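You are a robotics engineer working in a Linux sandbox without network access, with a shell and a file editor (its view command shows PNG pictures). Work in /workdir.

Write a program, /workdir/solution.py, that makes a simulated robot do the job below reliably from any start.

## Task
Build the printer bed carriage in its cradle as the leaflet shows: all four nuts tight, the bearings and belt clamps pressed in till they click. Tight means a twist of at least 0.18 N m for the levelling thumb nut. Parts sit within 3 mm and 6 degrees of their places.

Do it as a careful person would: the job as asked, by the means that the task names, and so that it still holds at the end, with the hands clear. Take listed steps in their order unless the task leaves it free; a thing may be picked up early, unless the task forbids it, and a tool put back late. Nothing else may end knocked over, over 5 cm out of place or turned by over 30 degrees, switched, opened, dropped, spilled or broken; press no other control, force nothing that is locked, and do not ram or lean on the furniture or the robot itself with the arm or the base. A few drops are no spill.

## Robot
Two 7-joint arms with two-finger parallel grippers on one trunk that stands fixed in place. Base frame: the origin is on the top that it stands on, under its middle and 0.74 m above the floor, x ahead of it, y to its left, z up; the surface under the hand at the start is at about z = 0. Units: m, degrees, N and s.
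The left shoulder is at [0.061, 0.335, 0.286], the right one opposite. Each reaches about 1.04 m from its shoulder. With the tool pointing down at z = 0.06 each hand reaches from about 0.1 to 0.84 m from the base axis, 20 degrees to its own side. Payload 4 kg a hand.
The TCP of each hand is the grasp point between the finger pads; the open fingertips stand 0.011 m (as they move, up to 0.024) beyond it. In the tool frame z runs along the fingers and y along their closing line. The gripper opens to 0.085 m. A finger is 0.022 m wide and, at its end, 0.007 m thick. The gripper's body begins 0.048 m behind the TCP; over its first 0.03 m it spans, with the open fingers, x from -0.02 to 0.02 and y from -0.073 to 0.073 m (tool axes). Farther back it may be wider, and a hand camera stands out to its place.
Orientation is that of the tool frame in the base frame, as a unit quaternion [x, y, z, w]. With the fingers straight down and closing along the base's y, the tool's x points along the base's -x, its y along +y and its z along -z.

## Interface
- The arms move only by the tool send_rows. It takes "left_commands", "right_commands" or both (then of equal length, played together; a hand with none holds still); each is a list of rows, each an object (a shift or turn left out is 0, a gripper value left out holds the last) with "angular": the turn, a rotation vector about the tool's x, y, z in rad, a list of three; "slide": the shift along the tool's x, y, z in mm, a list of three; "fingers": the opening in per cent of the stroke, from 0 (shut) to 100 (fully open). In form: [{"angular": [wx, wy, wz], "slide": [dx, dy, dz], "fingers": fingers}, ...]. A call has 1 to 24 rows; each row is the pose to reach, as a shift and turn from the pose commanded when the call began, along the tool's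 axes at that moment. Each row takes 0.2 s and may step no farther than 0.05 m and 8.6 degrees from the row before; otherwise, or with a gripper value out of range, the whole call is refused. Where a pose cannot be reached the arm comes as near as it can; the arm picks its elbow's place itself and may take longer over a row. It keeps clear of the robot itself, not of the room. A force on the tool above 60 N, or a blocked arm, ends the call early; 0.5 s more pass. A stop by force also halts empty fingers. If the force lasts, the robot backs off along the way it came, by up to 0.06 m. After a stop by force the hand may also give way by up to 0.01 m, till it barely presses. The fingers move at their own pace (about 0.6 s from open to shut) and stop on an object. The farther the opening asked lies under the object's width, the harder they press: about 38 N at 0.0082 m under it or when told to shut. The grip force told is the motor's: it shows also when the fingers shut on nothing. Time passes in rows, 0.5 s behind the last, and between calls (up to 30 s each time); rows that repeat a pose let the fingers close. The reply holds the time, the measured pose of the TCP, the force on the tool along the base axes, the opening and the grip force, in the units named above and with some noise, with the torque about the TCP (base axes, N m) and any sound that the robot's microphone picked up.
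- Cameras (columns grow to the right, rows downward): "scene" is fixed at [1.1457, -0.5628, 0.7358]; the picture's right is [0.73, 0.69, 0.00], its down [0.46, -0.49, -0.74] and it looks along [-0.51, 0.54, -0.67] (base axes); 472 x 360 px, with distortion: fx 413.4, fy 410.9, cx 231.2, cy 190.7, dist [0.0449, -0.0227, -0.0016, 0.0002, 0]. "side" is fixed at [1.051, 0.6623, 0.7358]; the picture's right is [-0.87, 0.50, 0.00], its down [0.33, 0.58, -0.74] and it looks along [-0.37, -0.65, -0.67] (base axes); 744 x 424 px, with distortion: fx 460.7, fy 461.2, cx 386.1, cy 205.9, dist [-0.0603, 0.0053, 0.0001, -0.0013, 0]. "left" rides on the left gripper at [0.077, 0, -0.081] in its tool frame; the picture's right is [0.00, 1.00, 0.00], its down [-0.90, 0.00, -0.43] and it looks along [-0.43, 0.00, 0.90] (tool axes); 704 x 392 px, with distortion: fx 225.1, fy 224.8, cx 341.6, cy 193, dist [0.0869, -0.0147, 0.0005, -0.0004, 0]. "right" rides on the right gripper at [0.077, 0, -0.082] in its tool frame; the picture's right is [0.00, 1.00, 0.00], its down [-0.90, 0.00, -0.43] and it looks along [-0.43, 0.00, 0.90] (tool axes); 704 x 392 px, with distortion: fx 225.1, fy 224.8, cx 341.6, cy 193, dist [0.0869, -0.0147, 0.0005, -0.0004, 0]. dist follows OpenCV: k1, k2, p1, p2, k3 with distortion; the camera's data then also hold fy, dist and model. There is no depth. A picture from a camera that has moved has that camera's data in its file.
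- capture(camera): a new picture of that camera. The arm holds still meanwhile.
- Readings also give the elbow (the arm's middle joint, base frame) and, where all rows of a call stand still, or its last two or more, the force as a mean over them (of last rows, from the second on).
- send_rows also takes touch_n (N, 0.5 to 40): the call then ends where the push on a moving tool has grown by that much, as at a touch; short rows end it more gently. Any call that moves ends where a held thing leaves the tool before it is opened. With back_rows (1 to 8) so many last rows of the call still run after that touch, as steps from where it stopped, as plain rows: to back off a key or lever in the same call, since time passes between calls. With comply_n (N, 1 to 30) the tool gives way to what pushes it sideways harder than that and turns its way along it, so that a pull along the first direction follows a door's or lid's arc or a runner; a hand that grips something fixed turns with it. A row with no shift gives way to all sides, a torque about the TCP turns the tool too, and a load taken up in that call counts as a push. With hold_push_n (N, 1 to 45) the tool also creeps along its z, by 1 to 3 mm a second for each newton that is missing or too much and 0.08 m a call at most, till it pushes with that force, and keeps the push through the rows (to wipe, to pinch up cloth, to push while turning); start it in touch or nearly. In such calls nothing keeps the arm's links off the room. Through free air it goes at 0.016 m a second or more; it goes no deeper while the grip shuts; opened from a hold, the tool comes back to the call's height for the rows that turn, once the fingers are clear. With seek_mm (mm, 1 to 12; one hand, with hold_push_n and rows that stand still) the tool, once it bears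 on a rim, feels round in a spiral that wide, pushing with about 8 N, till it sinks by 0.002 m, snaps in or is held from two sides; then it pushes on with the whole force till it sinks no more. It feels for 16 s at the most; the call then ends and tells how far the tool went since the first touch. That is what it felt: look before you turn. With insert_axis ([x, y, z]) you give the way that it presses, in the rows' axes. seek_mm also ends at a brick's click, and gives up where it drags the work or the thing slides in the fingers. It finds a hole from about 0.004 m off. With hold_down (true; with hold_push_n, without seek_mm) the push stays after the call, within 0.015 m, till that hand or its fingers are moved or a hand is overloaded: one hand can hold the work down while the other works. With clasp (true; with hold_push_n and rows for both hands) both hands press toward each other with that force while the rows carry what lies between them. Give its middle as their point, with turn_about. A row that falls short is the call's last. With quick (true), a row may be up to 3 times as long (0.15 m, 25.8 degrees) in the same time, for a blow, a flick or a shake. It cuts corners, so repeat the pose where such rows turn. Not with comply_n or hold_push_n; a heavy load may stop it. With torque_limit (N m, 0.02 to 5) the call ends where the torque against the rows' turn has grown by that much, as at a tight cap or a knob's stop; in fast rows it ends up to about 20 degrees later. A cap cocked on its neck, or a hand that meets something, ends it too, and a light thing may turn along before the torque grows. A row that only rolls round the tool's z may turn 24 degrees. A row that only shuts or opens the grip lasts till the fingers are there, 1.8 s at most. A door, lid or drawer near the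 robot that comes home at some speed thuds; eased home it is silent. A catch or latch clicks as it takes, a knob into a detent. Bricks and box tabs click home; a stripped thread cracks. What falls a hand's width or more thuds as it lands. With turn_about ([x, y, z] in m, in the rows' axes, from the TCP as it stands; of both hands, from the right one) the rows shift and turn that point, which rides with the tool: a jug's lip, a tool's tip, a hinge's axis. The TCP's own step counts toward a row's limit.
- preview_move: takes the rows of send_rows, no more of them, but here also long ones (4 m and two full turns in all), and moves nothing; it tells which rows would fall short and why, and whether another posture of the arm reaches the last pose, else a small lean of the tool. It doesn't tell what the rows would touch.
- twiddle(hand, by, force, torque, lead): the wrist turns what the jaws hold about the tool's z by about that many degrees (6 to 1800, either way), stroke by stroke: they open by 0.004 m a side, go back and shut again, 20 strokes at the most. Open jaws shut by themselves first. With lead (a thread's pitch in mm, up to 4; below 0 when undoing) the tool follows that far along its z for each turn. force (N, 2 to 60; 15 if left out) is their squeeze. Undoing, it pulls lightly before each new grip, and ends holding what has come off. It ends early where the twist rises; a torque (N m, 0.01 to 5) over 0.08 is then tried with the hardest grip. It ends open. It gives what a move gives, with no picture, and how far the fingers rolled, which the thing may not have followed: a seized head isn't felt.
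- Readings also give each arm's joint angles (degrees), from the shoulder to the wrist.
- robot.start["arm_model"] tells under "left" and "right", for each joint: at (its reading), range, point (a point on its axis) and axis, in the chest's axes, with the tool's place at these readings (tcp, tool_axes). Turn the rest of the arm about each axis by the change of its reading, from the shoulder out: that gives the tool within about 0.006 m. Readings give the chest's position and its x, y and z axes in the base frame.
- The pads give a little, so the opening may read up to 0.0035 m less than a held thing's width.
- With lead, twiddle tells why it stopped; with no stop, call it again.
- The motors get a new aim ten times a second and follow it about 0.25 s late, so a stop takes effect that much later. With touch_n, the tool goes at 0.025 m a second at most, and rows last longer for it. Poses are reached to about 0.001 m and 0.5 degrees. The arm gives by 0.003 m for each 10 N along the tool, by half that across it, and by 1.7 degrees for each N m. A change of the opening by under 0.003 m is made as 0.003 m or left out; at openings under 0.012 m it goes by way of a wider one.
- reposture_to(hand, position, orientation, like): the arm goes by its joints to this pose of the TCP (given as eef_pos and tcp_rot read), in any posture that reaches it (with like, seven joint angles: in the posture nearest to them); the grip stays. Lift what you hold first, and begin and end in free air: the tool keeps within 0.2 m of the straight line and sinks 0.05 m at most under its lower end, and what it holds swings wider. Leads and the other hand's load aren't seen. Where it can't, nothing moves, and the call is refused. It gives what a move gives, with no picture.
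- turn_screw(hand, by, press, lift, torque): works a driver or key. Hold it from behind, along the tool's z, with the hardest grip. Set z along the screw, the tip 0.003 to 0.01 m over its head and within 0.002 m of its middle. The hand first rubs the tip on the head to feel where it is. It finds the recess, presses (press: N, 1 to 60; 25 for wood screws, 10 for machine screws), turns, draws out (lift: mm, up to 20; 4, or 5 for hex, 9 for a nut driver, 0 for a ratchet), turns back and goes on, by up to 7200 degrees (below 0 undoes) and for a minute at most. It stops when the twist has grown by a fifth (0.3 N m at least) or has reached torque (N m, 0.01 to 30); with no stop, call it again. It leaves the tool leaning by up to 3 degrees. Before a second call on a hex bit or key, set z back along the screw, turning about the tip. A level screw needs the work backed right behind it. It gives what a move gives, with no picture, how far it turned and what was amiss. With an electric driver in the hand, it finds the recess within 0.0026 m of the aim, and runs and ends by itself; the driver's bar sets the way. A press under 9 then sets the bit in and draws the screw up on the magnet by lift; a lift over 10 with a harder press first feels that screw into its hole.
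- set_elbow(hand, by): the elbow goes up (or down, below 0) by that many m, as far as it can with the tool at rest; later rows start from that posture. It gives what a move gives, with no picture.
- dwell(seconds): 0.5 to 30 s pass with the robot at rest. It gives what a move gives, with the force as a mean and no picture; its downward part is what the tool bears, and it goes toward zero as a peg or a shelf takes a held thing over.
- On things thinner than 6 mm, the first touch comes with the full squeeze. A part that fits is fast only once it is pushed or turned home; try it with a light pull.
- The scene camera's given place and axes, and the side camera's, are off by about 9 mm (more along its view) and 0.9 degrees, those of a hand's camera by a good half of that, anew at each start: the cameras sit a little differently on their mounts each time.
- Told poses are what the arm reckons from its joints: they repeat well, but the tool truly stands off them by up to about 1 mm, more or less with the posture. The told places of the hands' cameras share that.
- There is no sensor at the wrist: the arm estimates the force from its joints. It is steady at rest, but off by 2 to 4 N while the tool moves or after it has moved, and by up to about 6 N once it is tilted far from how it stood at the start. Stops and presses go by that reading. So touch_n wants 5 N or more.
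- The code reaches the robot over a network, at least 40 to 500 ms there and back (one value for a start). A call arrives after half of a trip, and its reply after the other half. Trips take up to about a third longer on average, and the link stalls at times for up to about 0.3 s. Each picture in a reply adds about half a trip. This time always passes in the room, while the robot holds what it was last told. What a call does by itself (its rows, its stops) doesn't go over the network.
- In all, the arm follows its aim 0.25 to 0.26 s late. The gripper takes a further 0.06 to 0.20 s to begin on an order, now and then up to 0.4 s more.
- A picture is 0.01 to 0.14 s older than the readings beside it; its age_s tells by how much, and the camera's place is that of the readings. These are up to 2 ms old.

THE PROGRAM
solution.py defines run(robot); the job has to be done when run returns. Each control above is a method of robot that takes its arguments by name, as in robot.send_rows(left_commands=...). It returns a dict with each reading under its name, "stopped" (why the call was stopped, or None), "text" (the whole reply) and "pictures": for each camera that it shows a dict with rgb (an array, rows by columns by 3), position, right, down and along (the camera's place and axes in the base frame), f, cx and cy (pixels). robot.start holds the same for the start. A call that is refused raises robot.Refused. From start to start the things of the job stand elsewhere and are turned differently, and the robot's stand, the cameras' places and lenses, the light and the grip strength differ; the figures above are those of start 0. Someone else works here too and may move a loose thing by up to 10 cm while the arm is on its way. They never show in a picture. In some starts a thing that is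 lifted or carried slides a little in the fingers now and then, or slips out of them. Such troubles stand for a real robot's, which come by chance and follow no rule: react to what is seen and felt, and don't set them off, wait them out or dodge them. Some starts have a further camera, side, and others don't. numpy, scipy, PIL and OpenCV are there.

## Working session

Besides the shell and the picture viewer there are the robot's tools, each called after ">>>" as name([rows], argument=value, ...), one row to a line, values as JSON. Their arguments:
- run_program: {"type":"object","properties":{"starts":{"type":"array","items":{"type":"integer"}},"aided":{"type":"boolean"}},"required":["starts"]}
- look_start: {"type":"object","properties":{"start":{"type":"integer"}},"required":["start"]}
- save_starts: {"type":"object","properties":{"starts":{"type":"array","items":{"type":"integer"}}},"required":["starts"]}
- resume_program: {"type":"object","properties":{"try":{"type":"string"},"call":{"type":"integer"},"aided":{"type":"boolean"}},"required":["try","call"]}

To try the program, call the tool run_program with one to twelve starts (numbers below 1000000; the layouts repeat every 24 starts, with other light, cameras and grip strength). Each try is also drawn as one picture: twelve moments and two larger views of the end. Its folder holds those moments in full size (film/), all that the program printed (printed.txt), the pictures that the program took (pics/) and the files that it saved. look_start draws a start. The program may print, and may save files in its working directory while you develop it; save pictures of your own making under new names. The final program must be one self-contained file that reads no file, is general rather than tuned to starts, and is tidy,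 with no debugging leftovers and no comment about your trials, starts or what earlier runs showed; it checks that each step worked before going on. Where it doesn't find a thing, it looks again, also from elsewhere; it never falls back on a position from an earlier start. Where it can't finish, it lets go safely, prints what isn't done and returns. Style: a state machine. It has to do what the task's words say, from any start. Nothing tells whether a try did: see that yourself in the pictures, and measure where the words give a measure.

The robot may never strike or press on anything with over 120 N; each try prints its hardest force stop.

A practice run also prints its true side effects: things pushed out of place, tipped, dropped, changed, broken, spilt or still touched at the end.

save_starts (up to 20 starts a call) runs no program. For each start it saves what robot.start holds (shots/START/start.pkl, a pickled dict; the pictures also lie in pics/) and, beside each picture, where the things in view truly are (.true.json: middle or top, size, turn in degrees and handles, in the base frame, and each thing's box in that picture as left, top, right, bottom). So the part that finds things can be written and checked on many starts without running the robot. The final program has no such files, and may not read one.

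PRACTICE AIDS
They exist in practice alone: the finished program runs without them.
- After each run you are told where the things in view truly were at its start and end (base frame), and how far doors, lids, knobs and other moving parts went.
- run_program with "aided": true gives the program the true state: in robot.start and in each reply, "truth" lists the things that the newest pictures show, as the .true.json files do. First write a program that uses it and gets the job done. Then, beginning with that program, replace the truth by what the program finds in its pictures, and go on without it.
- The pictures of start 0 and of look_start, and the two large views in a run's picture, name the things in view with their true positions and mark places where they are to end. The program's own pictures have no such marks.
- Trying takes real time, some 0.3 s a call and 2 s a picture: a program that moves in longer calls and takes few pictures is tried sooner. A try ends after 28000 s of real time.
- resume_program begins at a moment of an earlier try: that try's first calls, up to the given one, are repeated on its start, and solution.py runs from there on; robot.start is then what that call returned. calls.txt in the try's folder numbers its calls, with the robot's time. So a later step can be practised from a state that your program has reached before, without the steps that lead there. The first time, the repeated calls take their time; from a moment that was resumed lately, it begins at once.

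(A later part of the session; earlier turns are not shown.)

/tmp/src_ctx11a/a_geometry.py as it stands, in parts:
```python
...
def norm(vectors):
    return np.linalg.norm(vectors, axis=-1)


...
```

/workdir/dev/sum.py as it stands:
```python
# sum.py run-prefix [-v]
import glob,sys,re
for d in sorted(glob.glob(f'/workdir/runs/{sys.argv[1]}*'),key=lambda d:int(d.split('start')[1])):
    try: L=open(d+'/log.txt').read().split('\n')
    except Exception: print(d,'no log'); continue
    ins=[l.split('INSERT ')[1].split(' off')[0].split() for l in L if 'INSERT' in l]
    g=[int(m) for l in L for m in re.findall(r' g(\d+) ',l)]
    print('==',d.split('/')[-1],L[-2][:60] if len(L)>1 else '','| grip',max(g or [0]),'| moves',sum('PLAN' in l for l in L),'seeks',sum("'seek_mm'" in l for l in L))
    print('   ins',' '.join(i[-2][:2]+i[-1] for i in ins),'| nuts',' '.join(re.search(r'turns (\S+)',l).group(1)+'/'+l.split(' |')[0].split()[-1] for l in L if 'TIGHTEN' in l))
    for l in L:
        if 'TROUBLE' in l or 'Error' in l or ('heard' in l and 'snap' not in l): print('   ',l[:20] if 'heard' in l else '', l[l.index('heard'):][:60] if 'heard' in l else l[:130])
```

```bash
mkdir -p /workdir/dev && cd /workdir && cat > dev/ends036.txt <<'EOF'
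240 bed .689 .069 90 | sp .626 -.016 .626 .155 .753 -.016 .753 .154 | pl .69 .069 -90 | nut .752 .154 .752 -.016 .626 -.016 .626 .154 | be .646 .069 .734 .069 | cl .69 .092 .69 .046
241 bed .74 -.08 89 | sp .678 .007 .676 -.164 .805 .005 .802 -.165 | pl .74 -.079 89 | nut .804 .004 .678 .006 .802 -.166 .676 -.164 | be .696 -.079 .784 -.08 | cl .74 -.102 .74 -.056
242 bed .64 .07 89 | sp .577 -.015 .703 -.016 .704 .154 .579 .156 | pl .641 .069 89 | nut .578 .156 .702 -.016 .704 .154 .576 -.014 | be .597 .07 .685 .069 | cl .64 .046 .641 .092
243 bed .69 -.029 90 | sp .754 .055 .754 -.115 .628 -.116 .628 .055 | pl .691 -.03 90 | nut .627 -.115 .753 -.114 .627 .055 .753 .056 | be .735 -.03 .647 -.03 | cl .691 -.053 .691 -.007
244 bed .74 -.03 90 | sp .677 -.115 .804 -.116 .679 .056 .804 .053 | pl .741 -.031 89 | nut .804 .054 .676 -.115 .802 -.116 .678 .055 | be .697 -.03 .785 -.031 | cl .741 -.008 .741 -.054
245 bed .74 -.03 -90 | sp .803 -.116 .678 .055 .677 -.114 .805 .054 | pl .741 -.03 89 | nut .804 .054 .802 -.116 .678 .055 .676 -.115 | be .697 -.03 .785 -.031 | cl .741 -.007 .741 -.053
246 bed .69 .02 -90 | sp .628 .105 .755 .103 .627 -.065 .753 -.067 | pl .691 .02 89 | nut .628 .105 .753 -.066 .627 -.065 .754 .104 | be .735 .02 .647 .021 | cl .69 -.003 .691 .043
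247 bed .29 -.58 89 | sp .228 -.495 .354 -.497 .353 -.666 .226 -.665 | pl .291 -.58 -91 | nut .354 -.495 .352 -.665 .228 -.494 .226 -.664 | be .247 -.58 .335 -.581 | cl .29 -.603 .291 -.557
248 bed .64 .02 89 | sp .703 -.065 .578 .105 .576 -.064 .705 .104 | pl .641 .02 89 | nut .576 -.064 .702 -.066 .578 .106 .704 .104 | be .685 .019 .597 .021 | cl .641 .043 .64 -.003
249 bed .74 .07 -90 | sp .678 -.015 .679 .155 .805 .154 .804 -.016 | pl .741 .069 -90 | nut .678 .155 .803 -.016 .677 -.015 .804 .154 | be .785 .069 .697 .07 | cl .741 .046 .741 .092
250 bed .69 -.08 89 | sp .629 .006 .755 .004 .752 -.165 .626 -.164 | pl .69 -.08 -91 | nut .752 -.166 .628 .006 .754 .004 .626 -.164 | be .734 -.081 .646 -.08 | cl .691 -.057 .69 -.103
251 bed .69 .07 -90 | sp .752 -.015 .626 -.014 .753 .154 .627 .154 | pl .69 .07 89 | nut .752 -.016 .754 .154 .628 .155 .626 -.015 | be .646 .07 .734 .069 | cl .69 .093 .69 .047
EOF
cat > dev/ends.py <<'EOF'
import sys, numpy as np
for line in open(sys.argv[1]):
    g=[p.split() for p in line.split('|')]
    n=g[0][0]; bed=np.array(g[0][2:4],float)*1e3
    cr=np.array([round((bed[0]-40)/50)*50+40, round((bed[1]-20)/50)*50+20])
    P={p[0]:np.array(p[1:],float) for p in g[1:]}
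    seats={'sp':[(a*63,b*85) for a in(1,-1) for b in(1,-1)],'be':[(44,0),(-44,0)],'cl':[(0,23),(0,-23)],'pl':[(0,0)]}
    seats['nut']=seats['sp']
    out=[]
    for k in ('sp','pl','nut','be','cl'):
        pts=(P[k][:2] if k=='pl' else P[k]).reshape(-1,2)*1e3
        out.append('%s %.1f'%(k,max(np.linalg.norm(np.array(seats[k])+cr-p,axis=1).min() for p in pts)))
    nuts=P['nut'].reshape(-1,2)*1e3
    stud=max(np.linalg.norm(nuts-p,axis=1).min() for p in P['sp'].reshape(-1,2)*1e3)
    print(n,'cradle frame: bed %.1f'%np.linalg.norm(bed-cr),*out,'| spring to its stud %.1f'%stud)
EOF
python3 dev/ends.py dev/ends036.txt; python3 dev/sum.py 035 | grep nuts | cut -d'|' -f2; grep -h Trouble runs/036_*/printed.txt | sort | uniq -c
```

```text
240 cradle frame: bed 1.4 sp 1.4 pl 1.0 nut 1.4 be 1.0 cl 1.0 | spring to its stud 1.0
241 cradle frame: bed 0.0 sp 2.2 pl 1.0 nut 1.4 be 1.0 cl 1.0 | spring to its stud 1.4
242 cradle frame: bed 0.0 sp 2.2 pl 1.4 nut 1.4 be 1.4 cl 1.4 | spring to its stud 1.4
243 cradle frame: bed 1.0 sp 1.4 pl 1.0 nut 1.0 be 1.0 cl 1.0 | spring to its stud 1.4
244 cradle frame: bed 0.0 sp 2.2 pl 1.4 nut 1.4 be 1.4 cl 1.4 | spring to its stud 2.0
245 cradle frame: bed 0.0 sp 2.2 pl 1.0 nut 1.4 be 1.4 cl 1.0 | spring to its stud 1.4
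246 cradle frame: bed 0.0 sp 2.8 pl 1.0 nut 1.4 be 1.4 cl 1.0 | spring to its stud 1.4
247 cradle frame: bed 0.0 sp 2.2 pl 1.0 nut 1.4 be 1.4 cl 1.0 | spring to its stud 2.0
248 cradle frame: bed 0.0 sp 2.2 pl 1.0 nut 1.4 be 1.4 cl 1.0 | spring to its stud 1.4
249 cradle frame: bed 0.0 sp 2.2 pl 1.4 nut 1.4 be 1.4 cl 1.4 | spring to its stud 1.0
250 cradle frame: bed 0.0 sp 2.2 pl 0.0 nut 1.4 be 1.0 cl 1.0 | spring to its stud 1.0
251 cradle frame: bed 0.0 sp 1.4 pl 0.0 nut 1.4 be 1.0 cl 0.0 | spring to its stud 1.4
 nuts 7.2/27 7.2/24 7.2/37 7.2/32
 nuts 7.2/39 7.2/38 7.2/29 7.2/43
 nuts 7.2/33 7.2/18 7.2/25 7.2/31
 nuts 7.2/38 7.2/30 7.2/36 7.2/33
 nuts 7.2/34 7.2/32 7.2/27 7.2/32
 nuts 7.2/36 7.2/26 7.2/19 7.2/28
 nuts 7.2/29 7.2/32 7.2/31 7.2/23
 nuts 7.2/44 7.2/46 7.2/38 7.2/35
 nuts 7.2/24 7.2/25 7.2/16 7.2/30
 nuts 7.2/29 7.2/26 7.2/34 7.2/37
 nuts 7.2/26 7.2/35 7.2/26 7.2/24
 nuts 7.2/23 7.2/31 7.2/21 7.2/24
      1 Trouble: the belt clamp is not where it should be.
      1 Trouble: the fingers missed the levelling spring.
      1 Trouble: the levelling spring is not where it should be.
      1 Trouble: the linear bearing slipped out of the fingers.
      1 Trouble: the right arm did not arrive: stopped in row 18 (right hand): the held thing left the tool; the commanded pose is now the measured one.
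      2 Trouble: the right arm did not arrive: stopped in row 5 (right hand): the held thing left the tool; the commanded pose is now the measured one.
      1 Trouble: the right arm did not arrive: stopped in row 7 (right hand): the held thing left the tool; the commanded pose is now the measured one.
```

>>> run_program(starts=[252,253,254,255,256,257,258,259,260,261,262,263])

```text
start 252: the program ran to its end; ended at 2937 s after 1250 calls; force stops 0; side effects: none; picture: runs/037_start252/film.png
truly, at the start (base frame, m): heated bed middle [0.746, -0.2, 0.017], turned 102.0 degrees; levelling spring middle [0.573, -0.002, 0.01], turned -172.0 degrees; levelling spring middle [0.742, -0.054, 0.01], turned 41.0 degrees; levelling spring middle [0.706, -0.36, 0.01], turned -116.0 degrees; levelling spring middle [0.564, -0.21, 0.01], turned -167.0 degrees; carriage plate middle [0.735, 0.473, 0.009], turned -96.0 degrees; levelling thumb nut middle [0.752, 0.315, 0.007], turned -80.0 degrees; levelling thumb nut middle [0.488, 0.301, 0.007], turned -163.0 degrees; levelling thumb nut middle [0.53, 0.501, 0.007], turned -85.0 degrees; levelling thumb nut middle [0.637, 0.305, 0.007], turned -130.0 degrees; linear bearing middle [0.566, 0.033, 0.008], turned -171.0 degrees; belt clamp middle [0.57, 0.198, 0.008], turned 27.0 degrees; linear bearing middle [0.639, 0.1, 0.018], turned 100.0 degrees; belt clamp middle [0.466, 0.428, 0.008], turned -71.0 degrees; bearing rest middle [0.505, -0.095, 0.006], turned 90.0 degrees; leaflet middle [0.312, 0.07, 0.133], turned 90.0 degrees
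truly, at the end (base frame, m): heated bed middle [0.69, 0.12, 0.027], turned 89.0 degrees; levelling spring middle [0.628, 0.206, 0.023], turned 99.0 degrees; levelling spring middle [0.627, 0.036, 0.023], turned -4.0 degrees; levelling spring middle [0.754, 0.204, 0.023], turned -145.0 degrees; levelling spring middle [0.753, 0.034, 0.023], turned -122.0 degrees; carriage plate middle [0.69, 0.12, 0.042], turned -91.0 degrees; levelling thumb nut middle [0.752, 0.034, 0.043], turned -165.0 degrees; levelling thumb nut middle [0.754, 0.204, 0.043], turned 111.0 degrees; levelling thumb nut middle [0.626, 0.035, 0.043], turned 158.0 degrees; levelling thumb nut middle [0.628, 0.205, 0.043], turned 116.0 degrees; linear bearing middle [0.646, 0.121, 0.048], turned 89.0 degrees; belt clamp middle [0.69, 0.097, 0.047], turned -92.0 degrees; linear bearing middle [0.734, 0.12, 0.048], turned -91.0 degrees; belt clamp middle [0.69, 0.143, 0.047], turned -91.0 degrees; small stock carton middle [0.26, 0.52, 0.045], turned 90.0 degrees; small stock carton middle [0.26, 0.76, 0.045], turned 87.0 degrees
Trouble: the belt clamp is not where it should be.
The bed carriage is built.

start 253: the program ran to its end; ended at 2455 s after 1234 calls; force stops 0; side effects: none; picture: runs/037_start253/film.png
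truly, at the start (base frame, m): heated bed middle [0.734, -0.333, 0.017], turned 0.0 degrees; levelling spring middle [0.472, -0.234, 0.01], turned 130.0 degrees; levelling spring middle [0.539, -0.153, 0.01], turned -149.0 degrees; levelling spring middle [0.823, -0.115, 0.01], turned -70.0 degrees; levelling spring middle [0.582, -0.375, 0.01], turned 82.0 degrees; carriage plate middle [0.753, 0.178, 0.009], turned 146.0 degrees; levelling thumb nut middle [0.658, 0.34, 0.007], turned -22.0 degrees; levelling thumb nut middle [0.479, -0.023, 0.007], turned 51.0 degrees; levelling thumb nut middle [0.559, 0.233, 0.007], turned -122.0 degrees; levelling thumb nut middle [0.544, 0.105, 0.007], turned 95.0 degrees; linear bearing middle [0.669, -0.476, 0.008], turned 153.0 degrees; belt clamp middle [0.573, -0.104, 0.008], turned 82.0 degrees; linear bearing middle [0.567, -0.235, 0.008], turned -161.0 degrees; belt clamp middle [0.557, 0.018, 0.008], turned -19.0 degrees; bearing rest middle [0.505, -0.295, 0.006], turned 90.0 degrees; leaflet middle [0.307, -0.16, 0.133], turned 89.0 degrees
truly, at the end (base frame, m): heated bed middle [0.69, -0.08, 0.027], turned -91.0 degrees; levelling spring middle [0.629, 0.005, 0.023], turned 132.0 degrees; levelling spring middle [0.626, -0.165, 0.023], turned 71.0 degrees; levelling spring middle [0.752, -0.166, 0.023], turned -130.0 degrees; levelling spring middle [0.755, 0.004, 0.023], turned 52.0 degrees; carriage plate middle [0.691, -0.08, 0.042], turned 89.0 degrees; levelling thumb nut middle [0.626, -0.165, 0.043], turned -88.0 degrees; levelling thumb nut middle [0.752, -0.166, 0.043], turned -60.0 degrees; levelling thumb nut middle [0.754, 0.004, 0.043], turned -113.0 degrees; levelling thumb nut middle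 [0.628, 0.005, 0.043], turned 1.0 degrees; linear bearing middle [0.735, -0.081, 0.048], turned 89.0 degrees; belt clamp middle [0.69, -0.103, 0.047], turned -91.0 degrees; linear bearing middle [0.647, -0.08, 0.048], turned -91.0 degrees; belt clamp middle [0.691, -0.057, 0.047], turned -91.0 degrees; small stock carton middle [0.26, 0.56, 0.045], turned 87.0 degrees; tapered face pane middle [0.568, 0.726, 0.08], turned 86.0 degrees
Trouble: the levelling spring is not where it should be.
The bed carriage is built.

start 254: the program ran to its end; ended at 2746 s after 1179 calls; force stops 0; side effects: none; picture: runs/037_start254/film.png
truly, at the start (base frame, m): heated bed middle [0.705, -0.277, 0.017], turned -158.0 degrees; levelling spring middle [0.507, -0.319, 0.01], turned 69.0 degrees; levelling spring middle [0.526, -0.434, 0.01], turned 159.0 degrees; levelling spring middle [0.558, 0.072, 0.01], turned -149.0 degrees; levelling spring middle [0.602, -0.421, 0.01], turned -53.0 degrees; carriage plate middle [0.766, 0.293, 0.009], turned 176.0 degrees; levelling thumb nut middle [0.628, 0.161, 0.007], turned -118.0 degrees; levelling thumb nut middle [0.488, 0.194, 0.007], turned -157.0 degrees; levelling thumb nut middle [0.396, 0.241, 0.007], turned -164.0 degrees; levelling thumb nut middle [0.526, 0.122, 0.007], turned 12.0 degrees; linear bearing middle [0.499, -0.137, 0.008], turned 117.0 degrees; belt clamp middle [0.413, 0.294, 0.008], turned -89.0 degrees; linear bearing middle [0.611, -0.489, 0.008], turned 12.0 degrees; belt clamp middle [0.532, 0.262, 0.008], turned -137.0 degrees; bearing rest middle [0.505, -0.245, 0.006], turned 90.0 degrees; leaflet middle [0.298, -0.078, 0.133], turned 89.0 degrees
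truly, at the end (base frame, m): heated bed middle [0.69, -0.031, 0.027], turned -90.0 degrees; levelling spring middle [0.627, -0.116, 0.023], turned 85.0 degrees; levelling spring middle [0.753, 0.054, 0.023], turned -108.0 degrees; levelling spring middle [0.626, 0.054, 0.023], turned 124.0 degrees; levelling spring middle [0.753, -0.116, 0.023], turned -143.0 degrees; carriage plate middle [0.689, -0.031, 0.042], turned 90.0 degrees; levelling thumb nut middle [0.753, -0.116, 0.043], turned -160.0 degrees; levelling thumb nut middle [0.753, 0.054, 0.043], turned -95.0 degrees; levelling thumb nut middle [0.627, -0.116, 0.043], turned -174.0 degrees; levelling thumb nut middle [0.627, 0.054, 0.043], turned -42.0 degrees; linear bearing middle [0.645, -0.03, 0.048], turned 90.0 degrees; belt clamp middle [0.689, -0.008, 0.047], turned -90.0 degrees; linear bearing middle [0.733, -0.031, 0.048], turned 90.0 degrees; belt clamp middle [0.689, -0.054, 0.047], turned 90.0 degrees; small stock carton middle [0.26, 0.61, 0.045], turned 87.0 degrees; small stock carton middle [0.26, 0.37, 0.045], turned 90.0 degrees
The bed carriage is built.

start 255: the program ran to its end; ended at 2362 s after 1206 calls; force stops 0; side effects: none; picture: runs/037_start255/film.png
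truly, at the start (base frame, m): heated bed middle [0.77, -0.295, 0.017], turned -95.0 degrees; levelling spring middle [0.671, -0.123, 0.01], turned 154.0 degrees; levelling spring middle [0.543, -0.009, 0.01], turned 32.0 degrees; levelling spring middle [0.59, -0.253, 0.01], turned -103.0 degrees; levelling spring middle [0.745, -0.136, 0.01], turned 127.0 degrees; carriage plate middle [0.721, 0.254, 0.009], turned 106.0 degrees; levelling thumb nut middle [0.454, -0.081, 0.007], turned -130.0 degrees; levelling thumb nut middle [0.657, 0.413, 0.007], turned -152.0 degrees; levelling thumb nut middle [0.568, 0.12, 0.007], turned -119.0 degrees; levelling thumb nut middle [0.502, 0.28, 0.007], turned -34.0 degrees; linear bearing middle [0.547, -0.309, 0.008], turned -37.0 degrees; belt clamp middle [0.436, 0.265, 0.008], turned 1.0 degrees; linear bearing middle [0.716, 0.03, 0.018], turned 66.0 degrees; belt clamp middle [0.477, 0.068, 0.008], turned -114.0 degrees; leaflet middle [0.302, 0.003, 0.133], turned 91.0 degrees; bearing rest middle [0.505, -0.195, 0.006], turned 90.0 degrees
truly, at the end (base frame, m): heated bed middle [0.69, 0.02, 0.027], turned -91.0 degrees; levelling spring middle [0.629, 0.106, 0.023], turned -169.0 degrees; levelling spring middle [0.752, -0.066, 0.023], turned -58.0 degrees; levelling spring middle [0.755, 0.103, 0.023], turned -118.0 degrees; levelling spring middle [0.626, -0.065, 0.023], turned 62.0 degrees; carriage plate middle [0.691, 0.019, 0.042], turned 89.0 degrees; levelling thumb nut middle [0.626, -0.065, 0.043], turned 115.0 degrees; levelling thumb nut middle [0.754, 0.104, 0.043], turned 123.0 degrees; levelling thumb nut middle [0.752, -0.066, 0.043], turned -98.0 degrees; levelling thumb nut middle [0.628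, 0.105, 0.043], turned -177.0 degrees; linear bearing middle [0.735, 0.019, 0.048], turned -91.0 degrees; belt clamp middle [0.69, -0.004, 0.047], turned -90.0 degrees; linear bearing middle [0.647, 0.02, 0.048], turned -91.0 degrees; belt clamp middle [0.691, 0.042, 0.047], turned -91.0 degrees; small stock carton middle [0.26, 0.66, 0.045], turned 87.0 degrees; small stock carton middle [0.26, 0.42, 0.045], turned 90.0 degrees
The bed carriage is built.

start 256: the program ran to its end; ended at 2363 s after 1202 calls; force stops 0; side effects: none; picture: runs/037_start256/film.png
truly, at the start (base frame, m): heated bed middle [0.709, -0.363, 0.017], turned 78.0 degrees; levelling spring middle [0.523, -0.289, 0.01], turned 95.0 degrees; levelling spring middle [0.536, -0.245, 0.01], turned -131.0 degrees; levelling spring middle [0.752, -0.045, 0.01], turned 88.0 degrees; levelling spring middle [0.524, -0.198, 0.01], turned -67.0 degrees; carriage plate middle [0.668, 0.233, 0.009], turned 18.0 degrees; levelling thumb nut middle [0.494, 0.141, 0.007], turned 35.0 degrees; levelling thumb nut middle [0.501, 0.423, 0.007], turned 68.0 degrees; levelling thumb nut middle [0.442, 0.337, 0.007], turned 52.0 degrees; levelling thumb nut middle [0.57, 0.394, 0.007], turned -11.0 degrees; linear bearing middle [0.472, 0.048, 0.008], turned 149.0 degrees; belt clamp middle [0.43, 0.255, 0.008], turned -108.0 degrees; linear bearing middle [0.42, -0.415, 0.008], turned 137.0 degrees; belt clamp middle [0.436, -0.068, 0.008], turned -127.0 degrees; bearing rest middle [0.455, -0.245, 0.006], turned 90.0 degrees; leaflet middle [0.241, 0.006, 0.133], turned 91.0 degrees
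truly, at the end (base frame, m): heated bed middle [0.64, -0.03, 0.027], turned 89.0 degrees; levelling spring middle [0.705, 0.054, 0.023], turned 30.0 degrees; levelling spring middle [0.576, -0.115, 0.023], turned 152.0 degrees; levelling spring middle [0.702, -0.115, 0.023], turned 25.0 degrees; levelling spring middle [0.578, 0.057, 0.023], turned -130.0 degrees; carriage plate middle [0.64, -0.03, 0.042], turned 89.0 degrees; levelling thumb nut middle [0.702, -0.116, 0.043], turned 57.0 degrees; levelling thumb nut middle [0.576, -0.114, 0.043], turned 22.0 degrees; levelling thumb nut middle [0.578, 0.056, 0.043], turned 90.0 degrees; levelling thumb nut middle [0.704, 0.054, 0.043], turned -109.0 degrees; linear bearing middle [0.596, -0.029, 0.048], turned -91.0 degrees; belt clamp middle [0.64, -0.007, 0.047], turned 89.0 degrees; linear bearing middle [0.684, -0.031, 0.048], turned 89.0 degrees; belt clamp middle [0.639, -0.053, 0.047], turned 89.0 degrees; small stock carton middle [0.21, 0.61, 0.045], turned 87.0 degrees; small stock carton middle [0.21, 0.37, 0.045], turned 90.0 degrees
Trouble: the left arm did not arrive: stopped in row 18 (left hand): the held thing left the tool; the commanded pose is now the measured one.
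The bed carriage is built.

start 257: the program ran to its end; ended at 2158 s after 1082 calls; force stops 0; side effects: none; picture: runs/037_start257/film.png
truly, at the start (base frame, m): heated bed middle [0.71, -0.448, 0.017], turned 90.0 degrees; levelling spring middle [0.544, -0.372, 0.01], turned -158.0 degrees; levelling spring middle [0.586, -0.266, 0.01], turned 1.0 degrees; levelling spring middle [0.528, -0.205, 0.01], turned -91.0 degrees; levelling spring middle [0.309, -0.413, 0.01], turned 158.0 degrees; carriage plate middle [0.629, 0.175, 0.009], turned 12.0 degrees; levelling thumb nut middle [0.489, -0.032, 0.007], turned -72.0 degrees; levelling thumb nut middle [0.454, 0.025, 0.007], turned -36.0 degrees; levelling thumb nut middle [0.392, 0.124, 0.007], turned 133.0 degrees; levelling thumb nut middle [0.478, 0.225, 0.007], turned 32.0 degrees; linear bearing middle [0.778, -0.221, 0.008], turned 79.0 degrees; belt clamp middle [0.388, 0.044, 0.008], turned 170.0 degrees; linear bearing middle [0.447, -0.134, 0.008], turned 103.0 degrees; belt clamp middle [0.591, 0.313, 0.008], turned 14.0 degrees; bearing rest middle [0.455, -0.345, 0.006], turned 90.0 degrees; leaflet middle [0.243, -0.129, 0.133], turned 90.0 degrees
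truly, at the end (base frame, m): heated bed middle [0.64, -0.13, 0.027], turned 89.0 degrees; levelling spring middle [0.577, -0.215, 0.023], turned 126.0 degrees; levelling spring middle [0.703, -0.216, 0.023], turned 11.0 degrees; levelling spring middle [0.579, -0.044, 0.023], turned -168.0 degrees; levelling spring middle [0.705, -0.045, 0.023], turned -37.0 degrees; carriage plate middle [0.641, -0.13, 0.042], turned 89.0 degrees; levelling thumb nut middle [0.702, -0.216, 0.043], turned -159.0 degrees; levelling thumb nut middle [0.578, -0.044, 0.043], turned -166.0 degrees; levelling thumb nut middle [0.576, -0.214, 0.043], turned 118.0 degrees; levelling thumb nut middle [0.704, -0.046, 0.043], turned 35.0 degrees; linear bearing middle [0.685, -0.131, 0.048], turned 90.0 degrees; belt clamp middle [0.641, -0.153, 0.047], turned 90.0 degrees; linear bearing middle [0.597, -0.13, 0.048], turned 89.0 degrees; belt clamp middle [0.641, -0.107, 0.047], turned 89.0 degrees; tapered face pane middle [0.518, 0.676, 0.08], turned 86.0 degrees; small stock carton middle [0.21, 0.51, 0.045], turned 87.0 degrees
The bed carriage is built.

start 258: the program ran to its end; ended at 2610 s after 1291 calls; force stops 0; side effects: none; picture: runs/037_start258/film.png
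truly, at the start (base frame, m): heated bed middle [0.726, -0.258, 0.017], turned -167.0 degrees; levelling spring middle [0.566, -0.322, 0.01], turned -110.0 degrees; levelling spring middle [0.569, -0.251, 0.01], turned 80.0 degrees; levelling spring middle [0.624, 0.047, 0.01], turned 97.0 degrees; levelling spring middle [0.521, 0.051, 0.01], turned 6.0 degrees; carriage plate middle [0.77, 0.286, 0.009], turned -149.0 degrees; levelling thumb nut middle [0.616, -0.001, 0.007], turned 112.0 degrees; levelling thumb nut middle [0.429, 0.306, 0.007], turned -177.0 degrees; levelling thumb nut middle [0.517, 0.268, 0.007], turned 96.0 degrees; levelling thumb nut middle [0.613, 0.517, 0.007], turned 6.0 degrees; linear bearing middle [0.55, 0.189, 0.008], turned -166.0 degrees; belt clamp middle [0.568, 0.305, 0.008], turned -43.0 degrees; linear bearing middle [0.543, -0.392, 0.008], turned 64.0 degrees; belt clamp middle [0.521, 0.105, 0.008], turned -172.0 degrees; leaflet middle [0.342, -0.008, 0.133], turned 88.0 degrees; small stock carton middle [0.31, 0.42, 0.045], turned 90.0 degrees
truly, at the end (base frame, m): heated bed middle [0.74, 0.02, 0.027], turned -90.0 degrees; levelling spring middle [0.804, 0.103, 0.023], turned -78.0 degrees; levelling spring middle [0.677, -0.066, 0.023], turned 4.0 degrees; levelling spring middle [0.678, 0.104, 0.023], turned 6.0 degrees; levelling spring middle [0.803, -0.067, 0.023], turned -84.0 degrees; carriage plate middle [0.741, 0.019, 0.042], turned -90.0 degrees; levelling thumb nut middle [0.803, -0.066, 0.043], turned 147.0 degrees; levelling thumb nut middle [0.804, 0.104, 0.043], turned -140.0 degrees; levelling thumb nut middle [0.678, 0.105, 0.043], turned -18.0 degrees; levelling thumb nut middle [0.677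, -0.065, 0.043], turned -32.0 degrees; linear bearing middle [0.697, 0.019, 0.048], turned -90.0 degrees; belt clamp middle [0.741, 0.042, 0.047], turned 90.0 degrees; linear bearing middle [0.785, 0.018, 0.048], turned -90.0 degrees; belt clamp middle [0.741, -0.004, 0.047], turned -90.0 degrees; small stock carton middle [0.31, 0.66, 0.045], turned 87.0 degrees; small stock carton middle [0.31, 0.42, 0.045], turned 90.0 degrees
Trouble: the left hand bears on something.
Trouble: the carriage plate is not where it should be.
The bed carriage is built.

start 259: the program ran to its end; ended at 2377 s after 1225 calls; force stops 0; side effects: none; picture: runs/037_start259/film.png
truly, at the start (base frame, m): heated bed middle [0.769, -0.35, 0.017], turned 93.0 degrees; levelling spring middle [0.564, -0.415, 0.01], turned 103.0 degrees; levelling spring middle [0.543, -0.192, 0.01], turned -149.0 degrees; levelling spring middle [0.573, -0.272, 0.01], turned 75.0 degrees; levelling spring middle [0.665, -0.511, 0.01], turned 165.0 degrees; carriage plate middle [0.747, 0.144, 0.009], turned -11.0 degrees; levelling thumb nut middle [0.692, 0.324, 0.007], turned -121.0 degrees; levelling thumb nut middle [0.505, 0.263, 0.007], turned 42.0 degrees; levelling thumb nut middle [0.506, 0.117, 0.007], turned 84.0 degrees; levelling thumb nut middle [0.567, 0.047, 0.007], turned 78.0 degrees; linear bearing middle [0.52, -0.05, 0.008], turned -118.0 degrees; belt clamp middle [0.517, 0.174, 0.008], turned 36.0 degrees; linear bearing middle [0.596, -0.197, 0.017], turned 172.0 degrees; belt clamp middle [0.52, 0.06, 0.008], turned -44.0 degrees; leaflet middle [0.303, 0.01, 0.133], turned 88.0 degrees; bearing rest middle [0.505, -0.295, 0.006], turned 90.0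 degrees
truly, at the end (base frame, m): heated bed middle [0.69, -0.08, 0.027], turned 89.0 degrees; levelling spring middle [0.752, -0.166, 0.023], turned 44.0 degrees; levelling spring middle [0.626, -0.165, 0.023], turned 136.0 degrees; levelling spring middle [0.629, 0.006, 0.023], turned 14.0 degrees; levelling spring middle [0.755, 0.004, 0.023], turned 179.0 degrees; carriage plate middle [0.691, -0.08, 0.042], turned -91.0 degrees; levelling thumb nut middle [0.754, 0.004, 0.043], turned 136.0 degrees; levelling thumb nut middle [0.626, -0.165, 0.043], turned 20.0 degrees; levelling thumb nut middle [0.628, 0.005, 0.043], turned -32.0 degrees; levelling thumb nut middle [0.752, -0.166, 0.043], turned 98.0 degrees; linear bearing middle [0.647, -0.079, 0.048], turned -91.0 degrees; belt clamp middle [0.691, -0.057, 0.047], turned -91.0 degrees; linear bearing middle [0.735, -0.08, 0.048], turned -91.0 degrees; belt clamp middle [0.69, -0.103, 0.047], turned -91.0 degrees; small stock carton middle [0.26, 0.56, 0.045], turned 87.0 degrees; tapered face pane middle [0.568, 0.726, 0.08], turned 86.0 degrees
Trouble: the right arm did not arrive: stopped in row 6 (right hand): the held thing left the tool; the commanded pose is now the measured one.
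The bed carriage is built.

start 260: the program ran to its end; ended at 2300 s after 1182 calls; force stops 0; side effects: none; picture: runs/037_start260/film.png
truly, at the start (base frame, m): heated bed middle [0.678, -0.325, 0.017], turned 2.0 degrees; levelling spring middle [0.389, -0.269, 0.01], turned -177.0 degrees; levelling spring middle [0.735, -0.175, 0.01], turned 76.0 degrees; levelling spring middle [0.479, -0.004, 0.01], turned 61.0 degrees; levelling spring middle [0.432, 0.063, 0.01], turned 10.0 degrees; carriage plate middle [0.634, 0.209, 0.009], turned 94.0 degrees; levelling thumb nut middle [0.503, 0.311, 0.007], turned 163.0 degrees; levelling thumb nut middle [0.381, 0.154, 0.007], turned 178.0 degrees; levelling thumb nut middle [0.486, 0.11, 0.007], turned -87.0 degrees; levelling thumb nut middle [0.649, 0.368, 0.007], turned 85.0 degrees; linear bearing middle [0.537, -0.209, 0.008], turned 134.0 degrees; belt clamp middle [0.474, -0.162, 0.008], turned 1.0 degrees; linear bearing middle [0.437, -0.344, 0.008], turned -3.0 degrees; belt clamp middle [0.525, 0.015, 0.008], turned 19.0 degrees; leaflet middle [0.241, 0.002, 0.133], turned 88.0 degrees; bearing rest middle [0.455, -0.245, 0.006], turned 90.0 degrees
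truly, at the end (base frame, m): heated bed middle [0.64, -0.03, 0.027], turned -91.0 degrees; levelling spring middle [0.703, 0.055, 0.023], turned 123.0 degrees; levelling spring middle [0.702, -0.115, 0.023], turned 1.0 degrees; levelling spring middle [0.578, 0.055, 0.023], turned 0.0 degrees; levelling spring middle [0.577, -0.114, 0.023], turned -64.0 degrees; carriage plate middle [0.64, -0.029, 0.042], turned 89.0 degrees; levelling thumb nut middle [0.576, -0.115, 0.043], turned -134.0 degrees; levelling thumb nut middle [0.578, 0.055, 0.043], turned -148.0 degrees; levelling thumb nut middle [0.702, -0.116, 0.043], turned -146.0 degrees; levelling thumb nut middle [0.704, 0.054, 0.043], turned -1.0 degrees; linear bearing middle [0.596, -0.029, 0.048], turned -91.0 degrees; belt clamp middle [0.64, -0.006, 0.047], turned 89.0 degrees; linear bearing middle [0.684, -0.03, 0.048], turned -91.0 degrees; belt clamp middle [0.64, -0.052, 0.047], turned 89.0 degrees; small stock carton middle [0.21, 0.61, 0.045], turned 87.0 degrees; tapered face pane middle [0.518, 0.776, 0.08], turned 86.0 degrees
Trouble: the right arm did not arrive: stopped in row 5 (right hand): the held thing left the tool; the commanded pose is now the measured one.
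The bed carriage is built.

start 261: the program ran to its end; ended at 2753 s after 1413 calls; force stops 0; side effects: none; picture: runs/037_start261/film.png
truly, at the start (base frame, m): heated bed middle [0.718, -0.383, 0.017], turned 85.0 degrees; levelling spring middle [0.443, -0.188, 0.01], turned 89.0 degrees; levelling spring middle [0.551, -0.105, 0.01], turned 173.0 degrees; levelling spring middle [0.711, -0.149, 0.01], turned -84.0 degrees; levelling spring middle [0.52, -0.287, 0.01], turned -127.0 degrees; carriage plate middle [0.761, 0.293, 0.009], turned 82.0 degrees; levelling thumb nut middle [0.612, 0.226, 0.007], turned 71.0 degrees; levelling thumb nut middle [0.507, 0.15, 0.007], turned 167.0 degrees; levelling thumb nut middle [0.631, 0.163, 0.007], turned 16.0 degrees; levelling thumb nut middle [0.711, 0.458, 0.007], turned 176.0 degrees; linear bearing middle [0.784, 0.046, 0.017], turned 70.0 degrees; belt clamp middle [0.616, 0.474, 0.008], turned 58.0 degrees; linear bearing middle [0.676, -0.226, 0.008], turned -81.0 degrees; belt clamp middle [0.629, 0.342, 0.008], turned 156.0 degrees; leaflet middle [0.319, 0.049, 0.133], turned 91.0 degrees; bearing rest middle [0.505, -0.195, 0.006], turned 90.0 degrees
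truly, at the end (base frame, m): heated bed middle [0.69, 0.02, 0.027], turned 89.0 degrees; levelling spring middle [0.628, 0.104, 0.023], turned 84.0 degrees; levelling spring middle [0.627, -0.065, 0.023], turned -144.0 degrees; levelling spring middle [0.752, -0.066, 0.023], turned -96.0 degrees; carriage plate middle [0.69, 0.02, 0.042], turned 90.0 degrees; levelling thumb nut middle [0.628, 0.105, 0.043], turned -20.0 degrees; levelling thumb nut middle [0.754, 0.104, 0.043], turned -127.0 degrees; levelling thumb nut middle [0.752, -0.066, 0.043], turned -55.0 degrees; levelling thumb nut middle [0.626, -0.065, 0.043], turned 120.0 degrees; linear bearing middle [0.734, 0.019, 0.048], turned 90.0 degrees; belt clamp middle [0.691, 0.043, 0.047], turned -91.0 degrees; linear bearing middle [0.646, 0.02, 0.048], turned -90.0 degrees; belt clamp middle [0.69, -0.003, 0.047], turned -90.0 degrees; small stock carton middle [0.26, 0.66, 0.045], turned 87.0 degrees; small stock carton middle [0.26, 0.42, 0.045], turned 90.0 degrees; tapered face pane middle [0.568, 0.826, 0.08], turned 86.0 degrees
Trouble: the right arm did not arrive: stopped in row 5 (right hand): the held thing left the tool; the commanded pose is now the measured one.
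Trouble: the right arm did not arrive: stopped in row 6 (right hand): the held thing left the tool; the commanded pose is now the measured one.
Trouble: the left arm did not arrive: stopped in row 5 (left hand): the held thing left the tool; the commanded pose is now the measured one.
The bed carriage is built.

start 262: the program ran to its end; ended at 2331 s after 1117 calls; force stops 0; side effects: none; picture: runs/037_start262/film.png
truly, at the start (base frame, m): heated bed middle [0.711, -0.228, 0.017], turned 97.0 degrees; levelling spring middle [0.39, -0.013, 0.01], turned -36.0 degrees; levelling spring middle [0.532, -0.334, 0.01], turned -51.0 degrees; levelling spring middle [0.58, -0.307, 0.01], turned -62.0 degrees; levelling spring middle [0.389, 0.108, 0.01], turned 58.0 degrees; carriage plate middle [0.712, 0.354, 0.009], turned -85.0 degrees; levelling thumb nut middle [0.434, -0.016, 0.007], turned 87.0 degrees; levelling thumb nut middle [0.404, 0.342, 0.007], turned 58.0 degrees; levelling thumb nut middle [0.563, 0.196, 0.007], turned 40.0 degrees; levelling thumb nut middle [0.451, 0.127, 0.007], turned -177.0 degrees; linear bearing middle [0.58, -0.148, 0.008], turned -135.0 degrees; belt clamp middle [0.51, -0.026, 0.008], turned 35.0 degrees; linear bearing middle [0.382, -0.181, 0.012], turned 7.0 degrees; belt clamp middle [0.597, 0.4, 0.008], turned 5.0 degrees; leaflet middle [0.244, -0.005, 0.133], turned 89.0 degrees; bearing rest middle [0.436, -0.151, 0.006], turned 96.0 degrees
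truly, at the end (base frame, m): heated bed middle [0.64, 0.02, 0.027], turned 89.0 degrees; levelling spring middle [0.578, 0.106, 0.023], turned -126.0 degrees; levelling spring middle [0.701, -0.065, 0.023], turned -144.0 degrees; levelling spring middle [0.576, -0.064, 0.023], turned -123.0 degrees; levelling spring middle [0.704, 0.105, 0.023], turned 148.0 degrees; carriage plate middle [0.64, 0.02, 0.042], turned -91.0 degrees; levelling thumb nut middle [0.702, -0.066, 0.043], turned -12.0 degrees; levelling thumb nut middle [0.576, -0.065, 0.043], turned 76.0 degrees; levelling thumb nut middle [0.578, 0.105, 0.043], turned -46.0 degrees; levelling thumb nut middle [0.704, 0.104, 0.043], turned 110.0 degrees; linear bearing middle [0.596, 0.021, 0.048], turned -91.0 degrees; belt clamp middle [0.64, -0.003, 0.047], turned -91.0 degrees; linear bearing middle [0.684, 0.019, 0.048], turned -91.0 degrees; belt clamp middle [0.64, 0.043, 0.047], turned -91.0 degrees; small stock carton middle [0.21, 0.66, 0.045], turned 87.0 degrees; small stock carton middle [0.21, 0.42, 0.045], turned 90.0 degrees
The bed carriage is built.

start 263: the program ran to its end; ended at 2417 s after 1123 calls; force stops 0; side effects: none; picture: runs/037_start263/film.png
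truly, at the start (base frame, m): heated bed middle [0.702, -0.28, 0.017], turned 18.0 degrees; levelling spring middle [0.635, -0.486, 0.01], turned 61.0 degrees; levelling spring middle [0.53, -0.247, 0.01], turned -26.0 degrees; levelling spring middle [0.756, 0.078, 0.01], turned 175.0 degrees; levelling spring middle [0.531, -0.166, 0.01], turned 171.0 degrees; carriage plate middle [0.701, 0.286, 0.009], turned 104.0 degrees; levelling thumb nut middle [0.465, 0.345, 0.007], turned -123.0 degrees; levelling thumb nut middle [0.516, 0.127, 0.007], turned 91.0 degrees; levelling thumb nut middle [0.494, 0.054, 0.007], turned 22.0 degrees; levelling thumb nut middle [0.392, 0.193, 0.007], turned -62.0 degrees; linear bearing middle [0.454, -0.064, 0.008], turned -117.0 degrees; belt clamp middle [0.654, 0.105, 0.008], turned -60.0 degrees; linear bearing middle [0.538, -0.3, 0.008], turned 20.0 degrees; belt clamp middle [0.529, -0.05, 0.008], turned 10.0 degrees; bearing rest middle [0.455, -0.245, 0.006], turned 90.0 degrees; leaflet middle [0.289, -0.122, 0.133], turned 86.0 degrees
truly, at the end (base frame, m): heated bed middle [0.64, -0.03, 0.027], turned 90.0 degrees; levelling spring middle [0.703, -0.115, 0.023], turned 16.0 degrees; levelling spring middle [0.577, -0.114, 0.023], turned -102.0 degrees; levelling spring middle [0.704, 0.055, 0.023], turned 86.0 degrees; levelling spring middle [0.579, 0.056, 0.023], turned 94.0 degrees; carriage plate middle [0.641, -0.03, 0.042], turned 89.0 degrees; levelling thumb nut middle [0.576, -0.115, 0.043], turned -164.0 degrees; levelling thumb nut middle [0.578, 0.055, 0.043], turned -39.0 degrees; levelling thumb nut middle [0.702, -0.116, 0.043], turned 11.0 degrees; levelling thumb nut middle [0.704, 0.054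, 0.043], turned -171.0 degrees; linear bearing middle [0.597, -0.029, 0.048], turned -91.0 degrees; belt clamp middle [0.641, -0.007, 0.047], turned 90.0 degrees; linear bearing middle [0.685, -0.03, 0.048], turned -91.0 degrees; belt clamp middle [0.64, -0.053, 0.047], turned 89.0 degrees; small stock carton middle [0.21, 0.61, 0.045], turned 87.0 degrees; tapered face pane middle [0.518, 0.776, 0.08], turned 86.0 degrees
The bed carriage is built.
```

View /workdir/runs/037_start261/film.png

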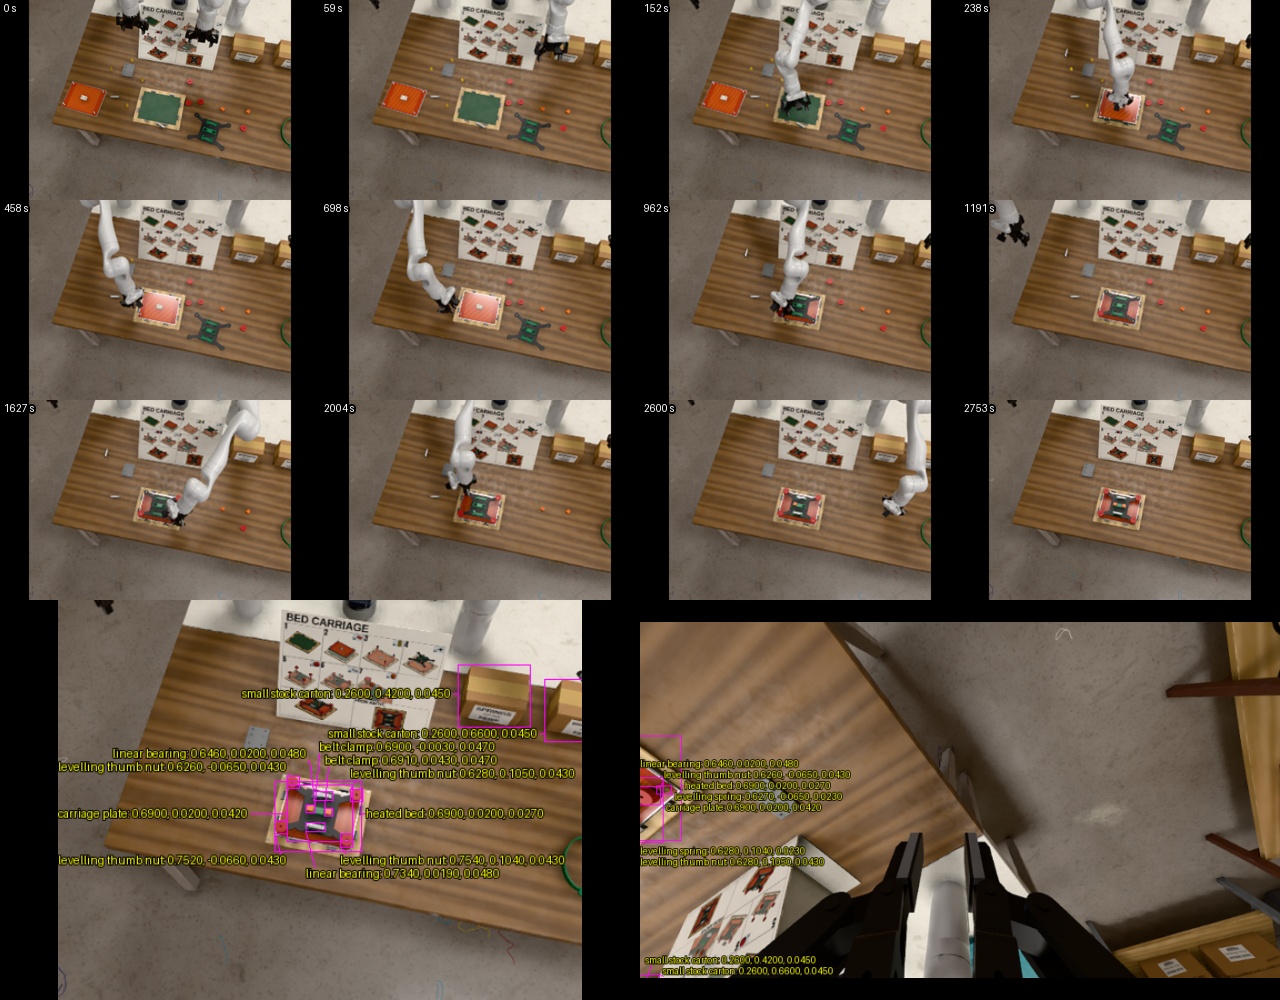

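```bash
cd /workdir; ls runs/037_start261/pics/*.png | sed 's/.*\///' | sort -n | tr '\n' ' '; echo; ls runs/037_start261/film; cat dev/mont.py; cat runs/037_start261/pics/$(ls runs/037_start261/pics | grep json | sort -n | tail -1)
```

```text
000_left.png 000_right.png 000_scene.png 000_side.png 011_left.png 015_left.png 020_left.png 025_left.png 028_left.png 033_left.png 037_left.png 049_right.png 053_right.png 058_right.png 063_right.png 067_right.png 071_right.png 074_right.png 084_left.png 093_left.png 099_left.png 109_left.png 117_left.png 123_left.png 135_right.png 145_right.png 150_right.png 156_right.png 161_right.png 169_right.png 176_right.png 185_right.png 190_right.png 202_right.png 206_right.png 214_right.png 224_left.png 234_left.png 238_left.png 246_left.png 251_right.png 259_right.png 263_right.png 272_right.png 283_right.png 290_right.png 301_left.png 307_left.png 312_left.png 315_left.png 318_left.png 325_right.png 328_right.png 331_right.png 339_right.png 347_left.png 353_left.png 358_left.png 369_left.png 376_right.png 383_right.png 391_right.png 400_right.png 408_right.png 415_right.png 422_left.png 425_left.png 428_left.png 434_right.png 437_right.png 440_right.png 446_right.png 452_right.png 461_right.png 465_right.png 476_right.png 487_left.png 493_left.png 497_left.png 503_left.png 510_left.png 517_left.png 526_right.png 533_right.png 540_right.png 546_right.png 680_left.png 687_left.png 692_left.png 701_left.png 709_left.png 715_left.png 818_left.png 825_left.png 833_left.png 842_left.png 847_left.png 852_left.png 976_left.png 983_left.png 988_left.png 996_left.png 1001_left.png 1015_right.png 1024_right.png 1028_right.png 1034_right.png 1138_right.png 1145_right.png 1149_right.png 1154_right.png 1158_right.png 1182_right.png 1191_right.png 1203_left.png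 1212_left.png 1222_left.png 1225_left.png 1228_left.png 1234_right.png 1237_right.png 1241_right.png 1248_right.png 1260_left.png 1265_left.png 1270_left.png 1293_left.png 1300_left.png 1305_left.png 1313_left.png 1320_left.png 1340_right.png 1349_right.png 1354_right.png 1378_left.png 1385_left.png 1392_left.png 1402_left.png 1406_left.png 1425_right.png 1432_right.png 1439_right.png 1453_left.png 1461_left.png 1465_left.png 
00_0s.png
01_59s.png
02_152s.png
03_238s.png
04_458s.png
05_698s.png
06_962s.png
07_1191s.png
08_1627s.png
09_2004s.png
10_2600s.png
11_2753s.png
import sys
from PIL import Image
def mont(files,out,cols=2,scale=1.0,crop=None):
    ims=[Image.open(f).convert('RGB') for f in files]
    if crop: ims=[i.crop(crop) for i in ims]
    ims=[i.resize((int(i.width*scale),int(i.height*scale)),Image.LANCZOS) for i in ims]
    W=max(i.width for i in ims);H=max(i.height for i in ims)
    im=Image.new('RGB',(W*cols,H*((len(ims)+cols-1)//cols)))
    for k,i in enumerate(ims): im.paste(i,((k%cols)*W,(k//cols)*H))
    im.save(out)
if __name__=='__main__':
    crop=None if sys.argv[3]=='-' else tuple(map(int,sys.argv[3].split(',')))
    mont(sys.argv[4:],'/workdir/v/a.png',int(sys.argv[1]),float(sys.argv[2]),crop)
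{"position": [0.7516, 0.0409, 0.1857], "right": [-0.0093, -0.9999, -0.0035], "down": [-0.9516, 0.0078, 0.3072], "along": [-0.3072, 0.0062, -0.9516], "f": 225.1, "cx": 341.6, "cy": 193.0, "fy": 224.8, "dist": [0.0869, -0.0147, 0.0005, -0.0004, 0], "model": "radial", "age_s": 0.076}
```

```bash
cd /workdir && P=runs/037_start261/pics && python3 dev/mont.py 2 1.0 - $P/428_left.png $P/440_right.png $P/476_right.png $P/497_left.png $P/709_left.png $P/825_left.png
```

```text
(no output)
```

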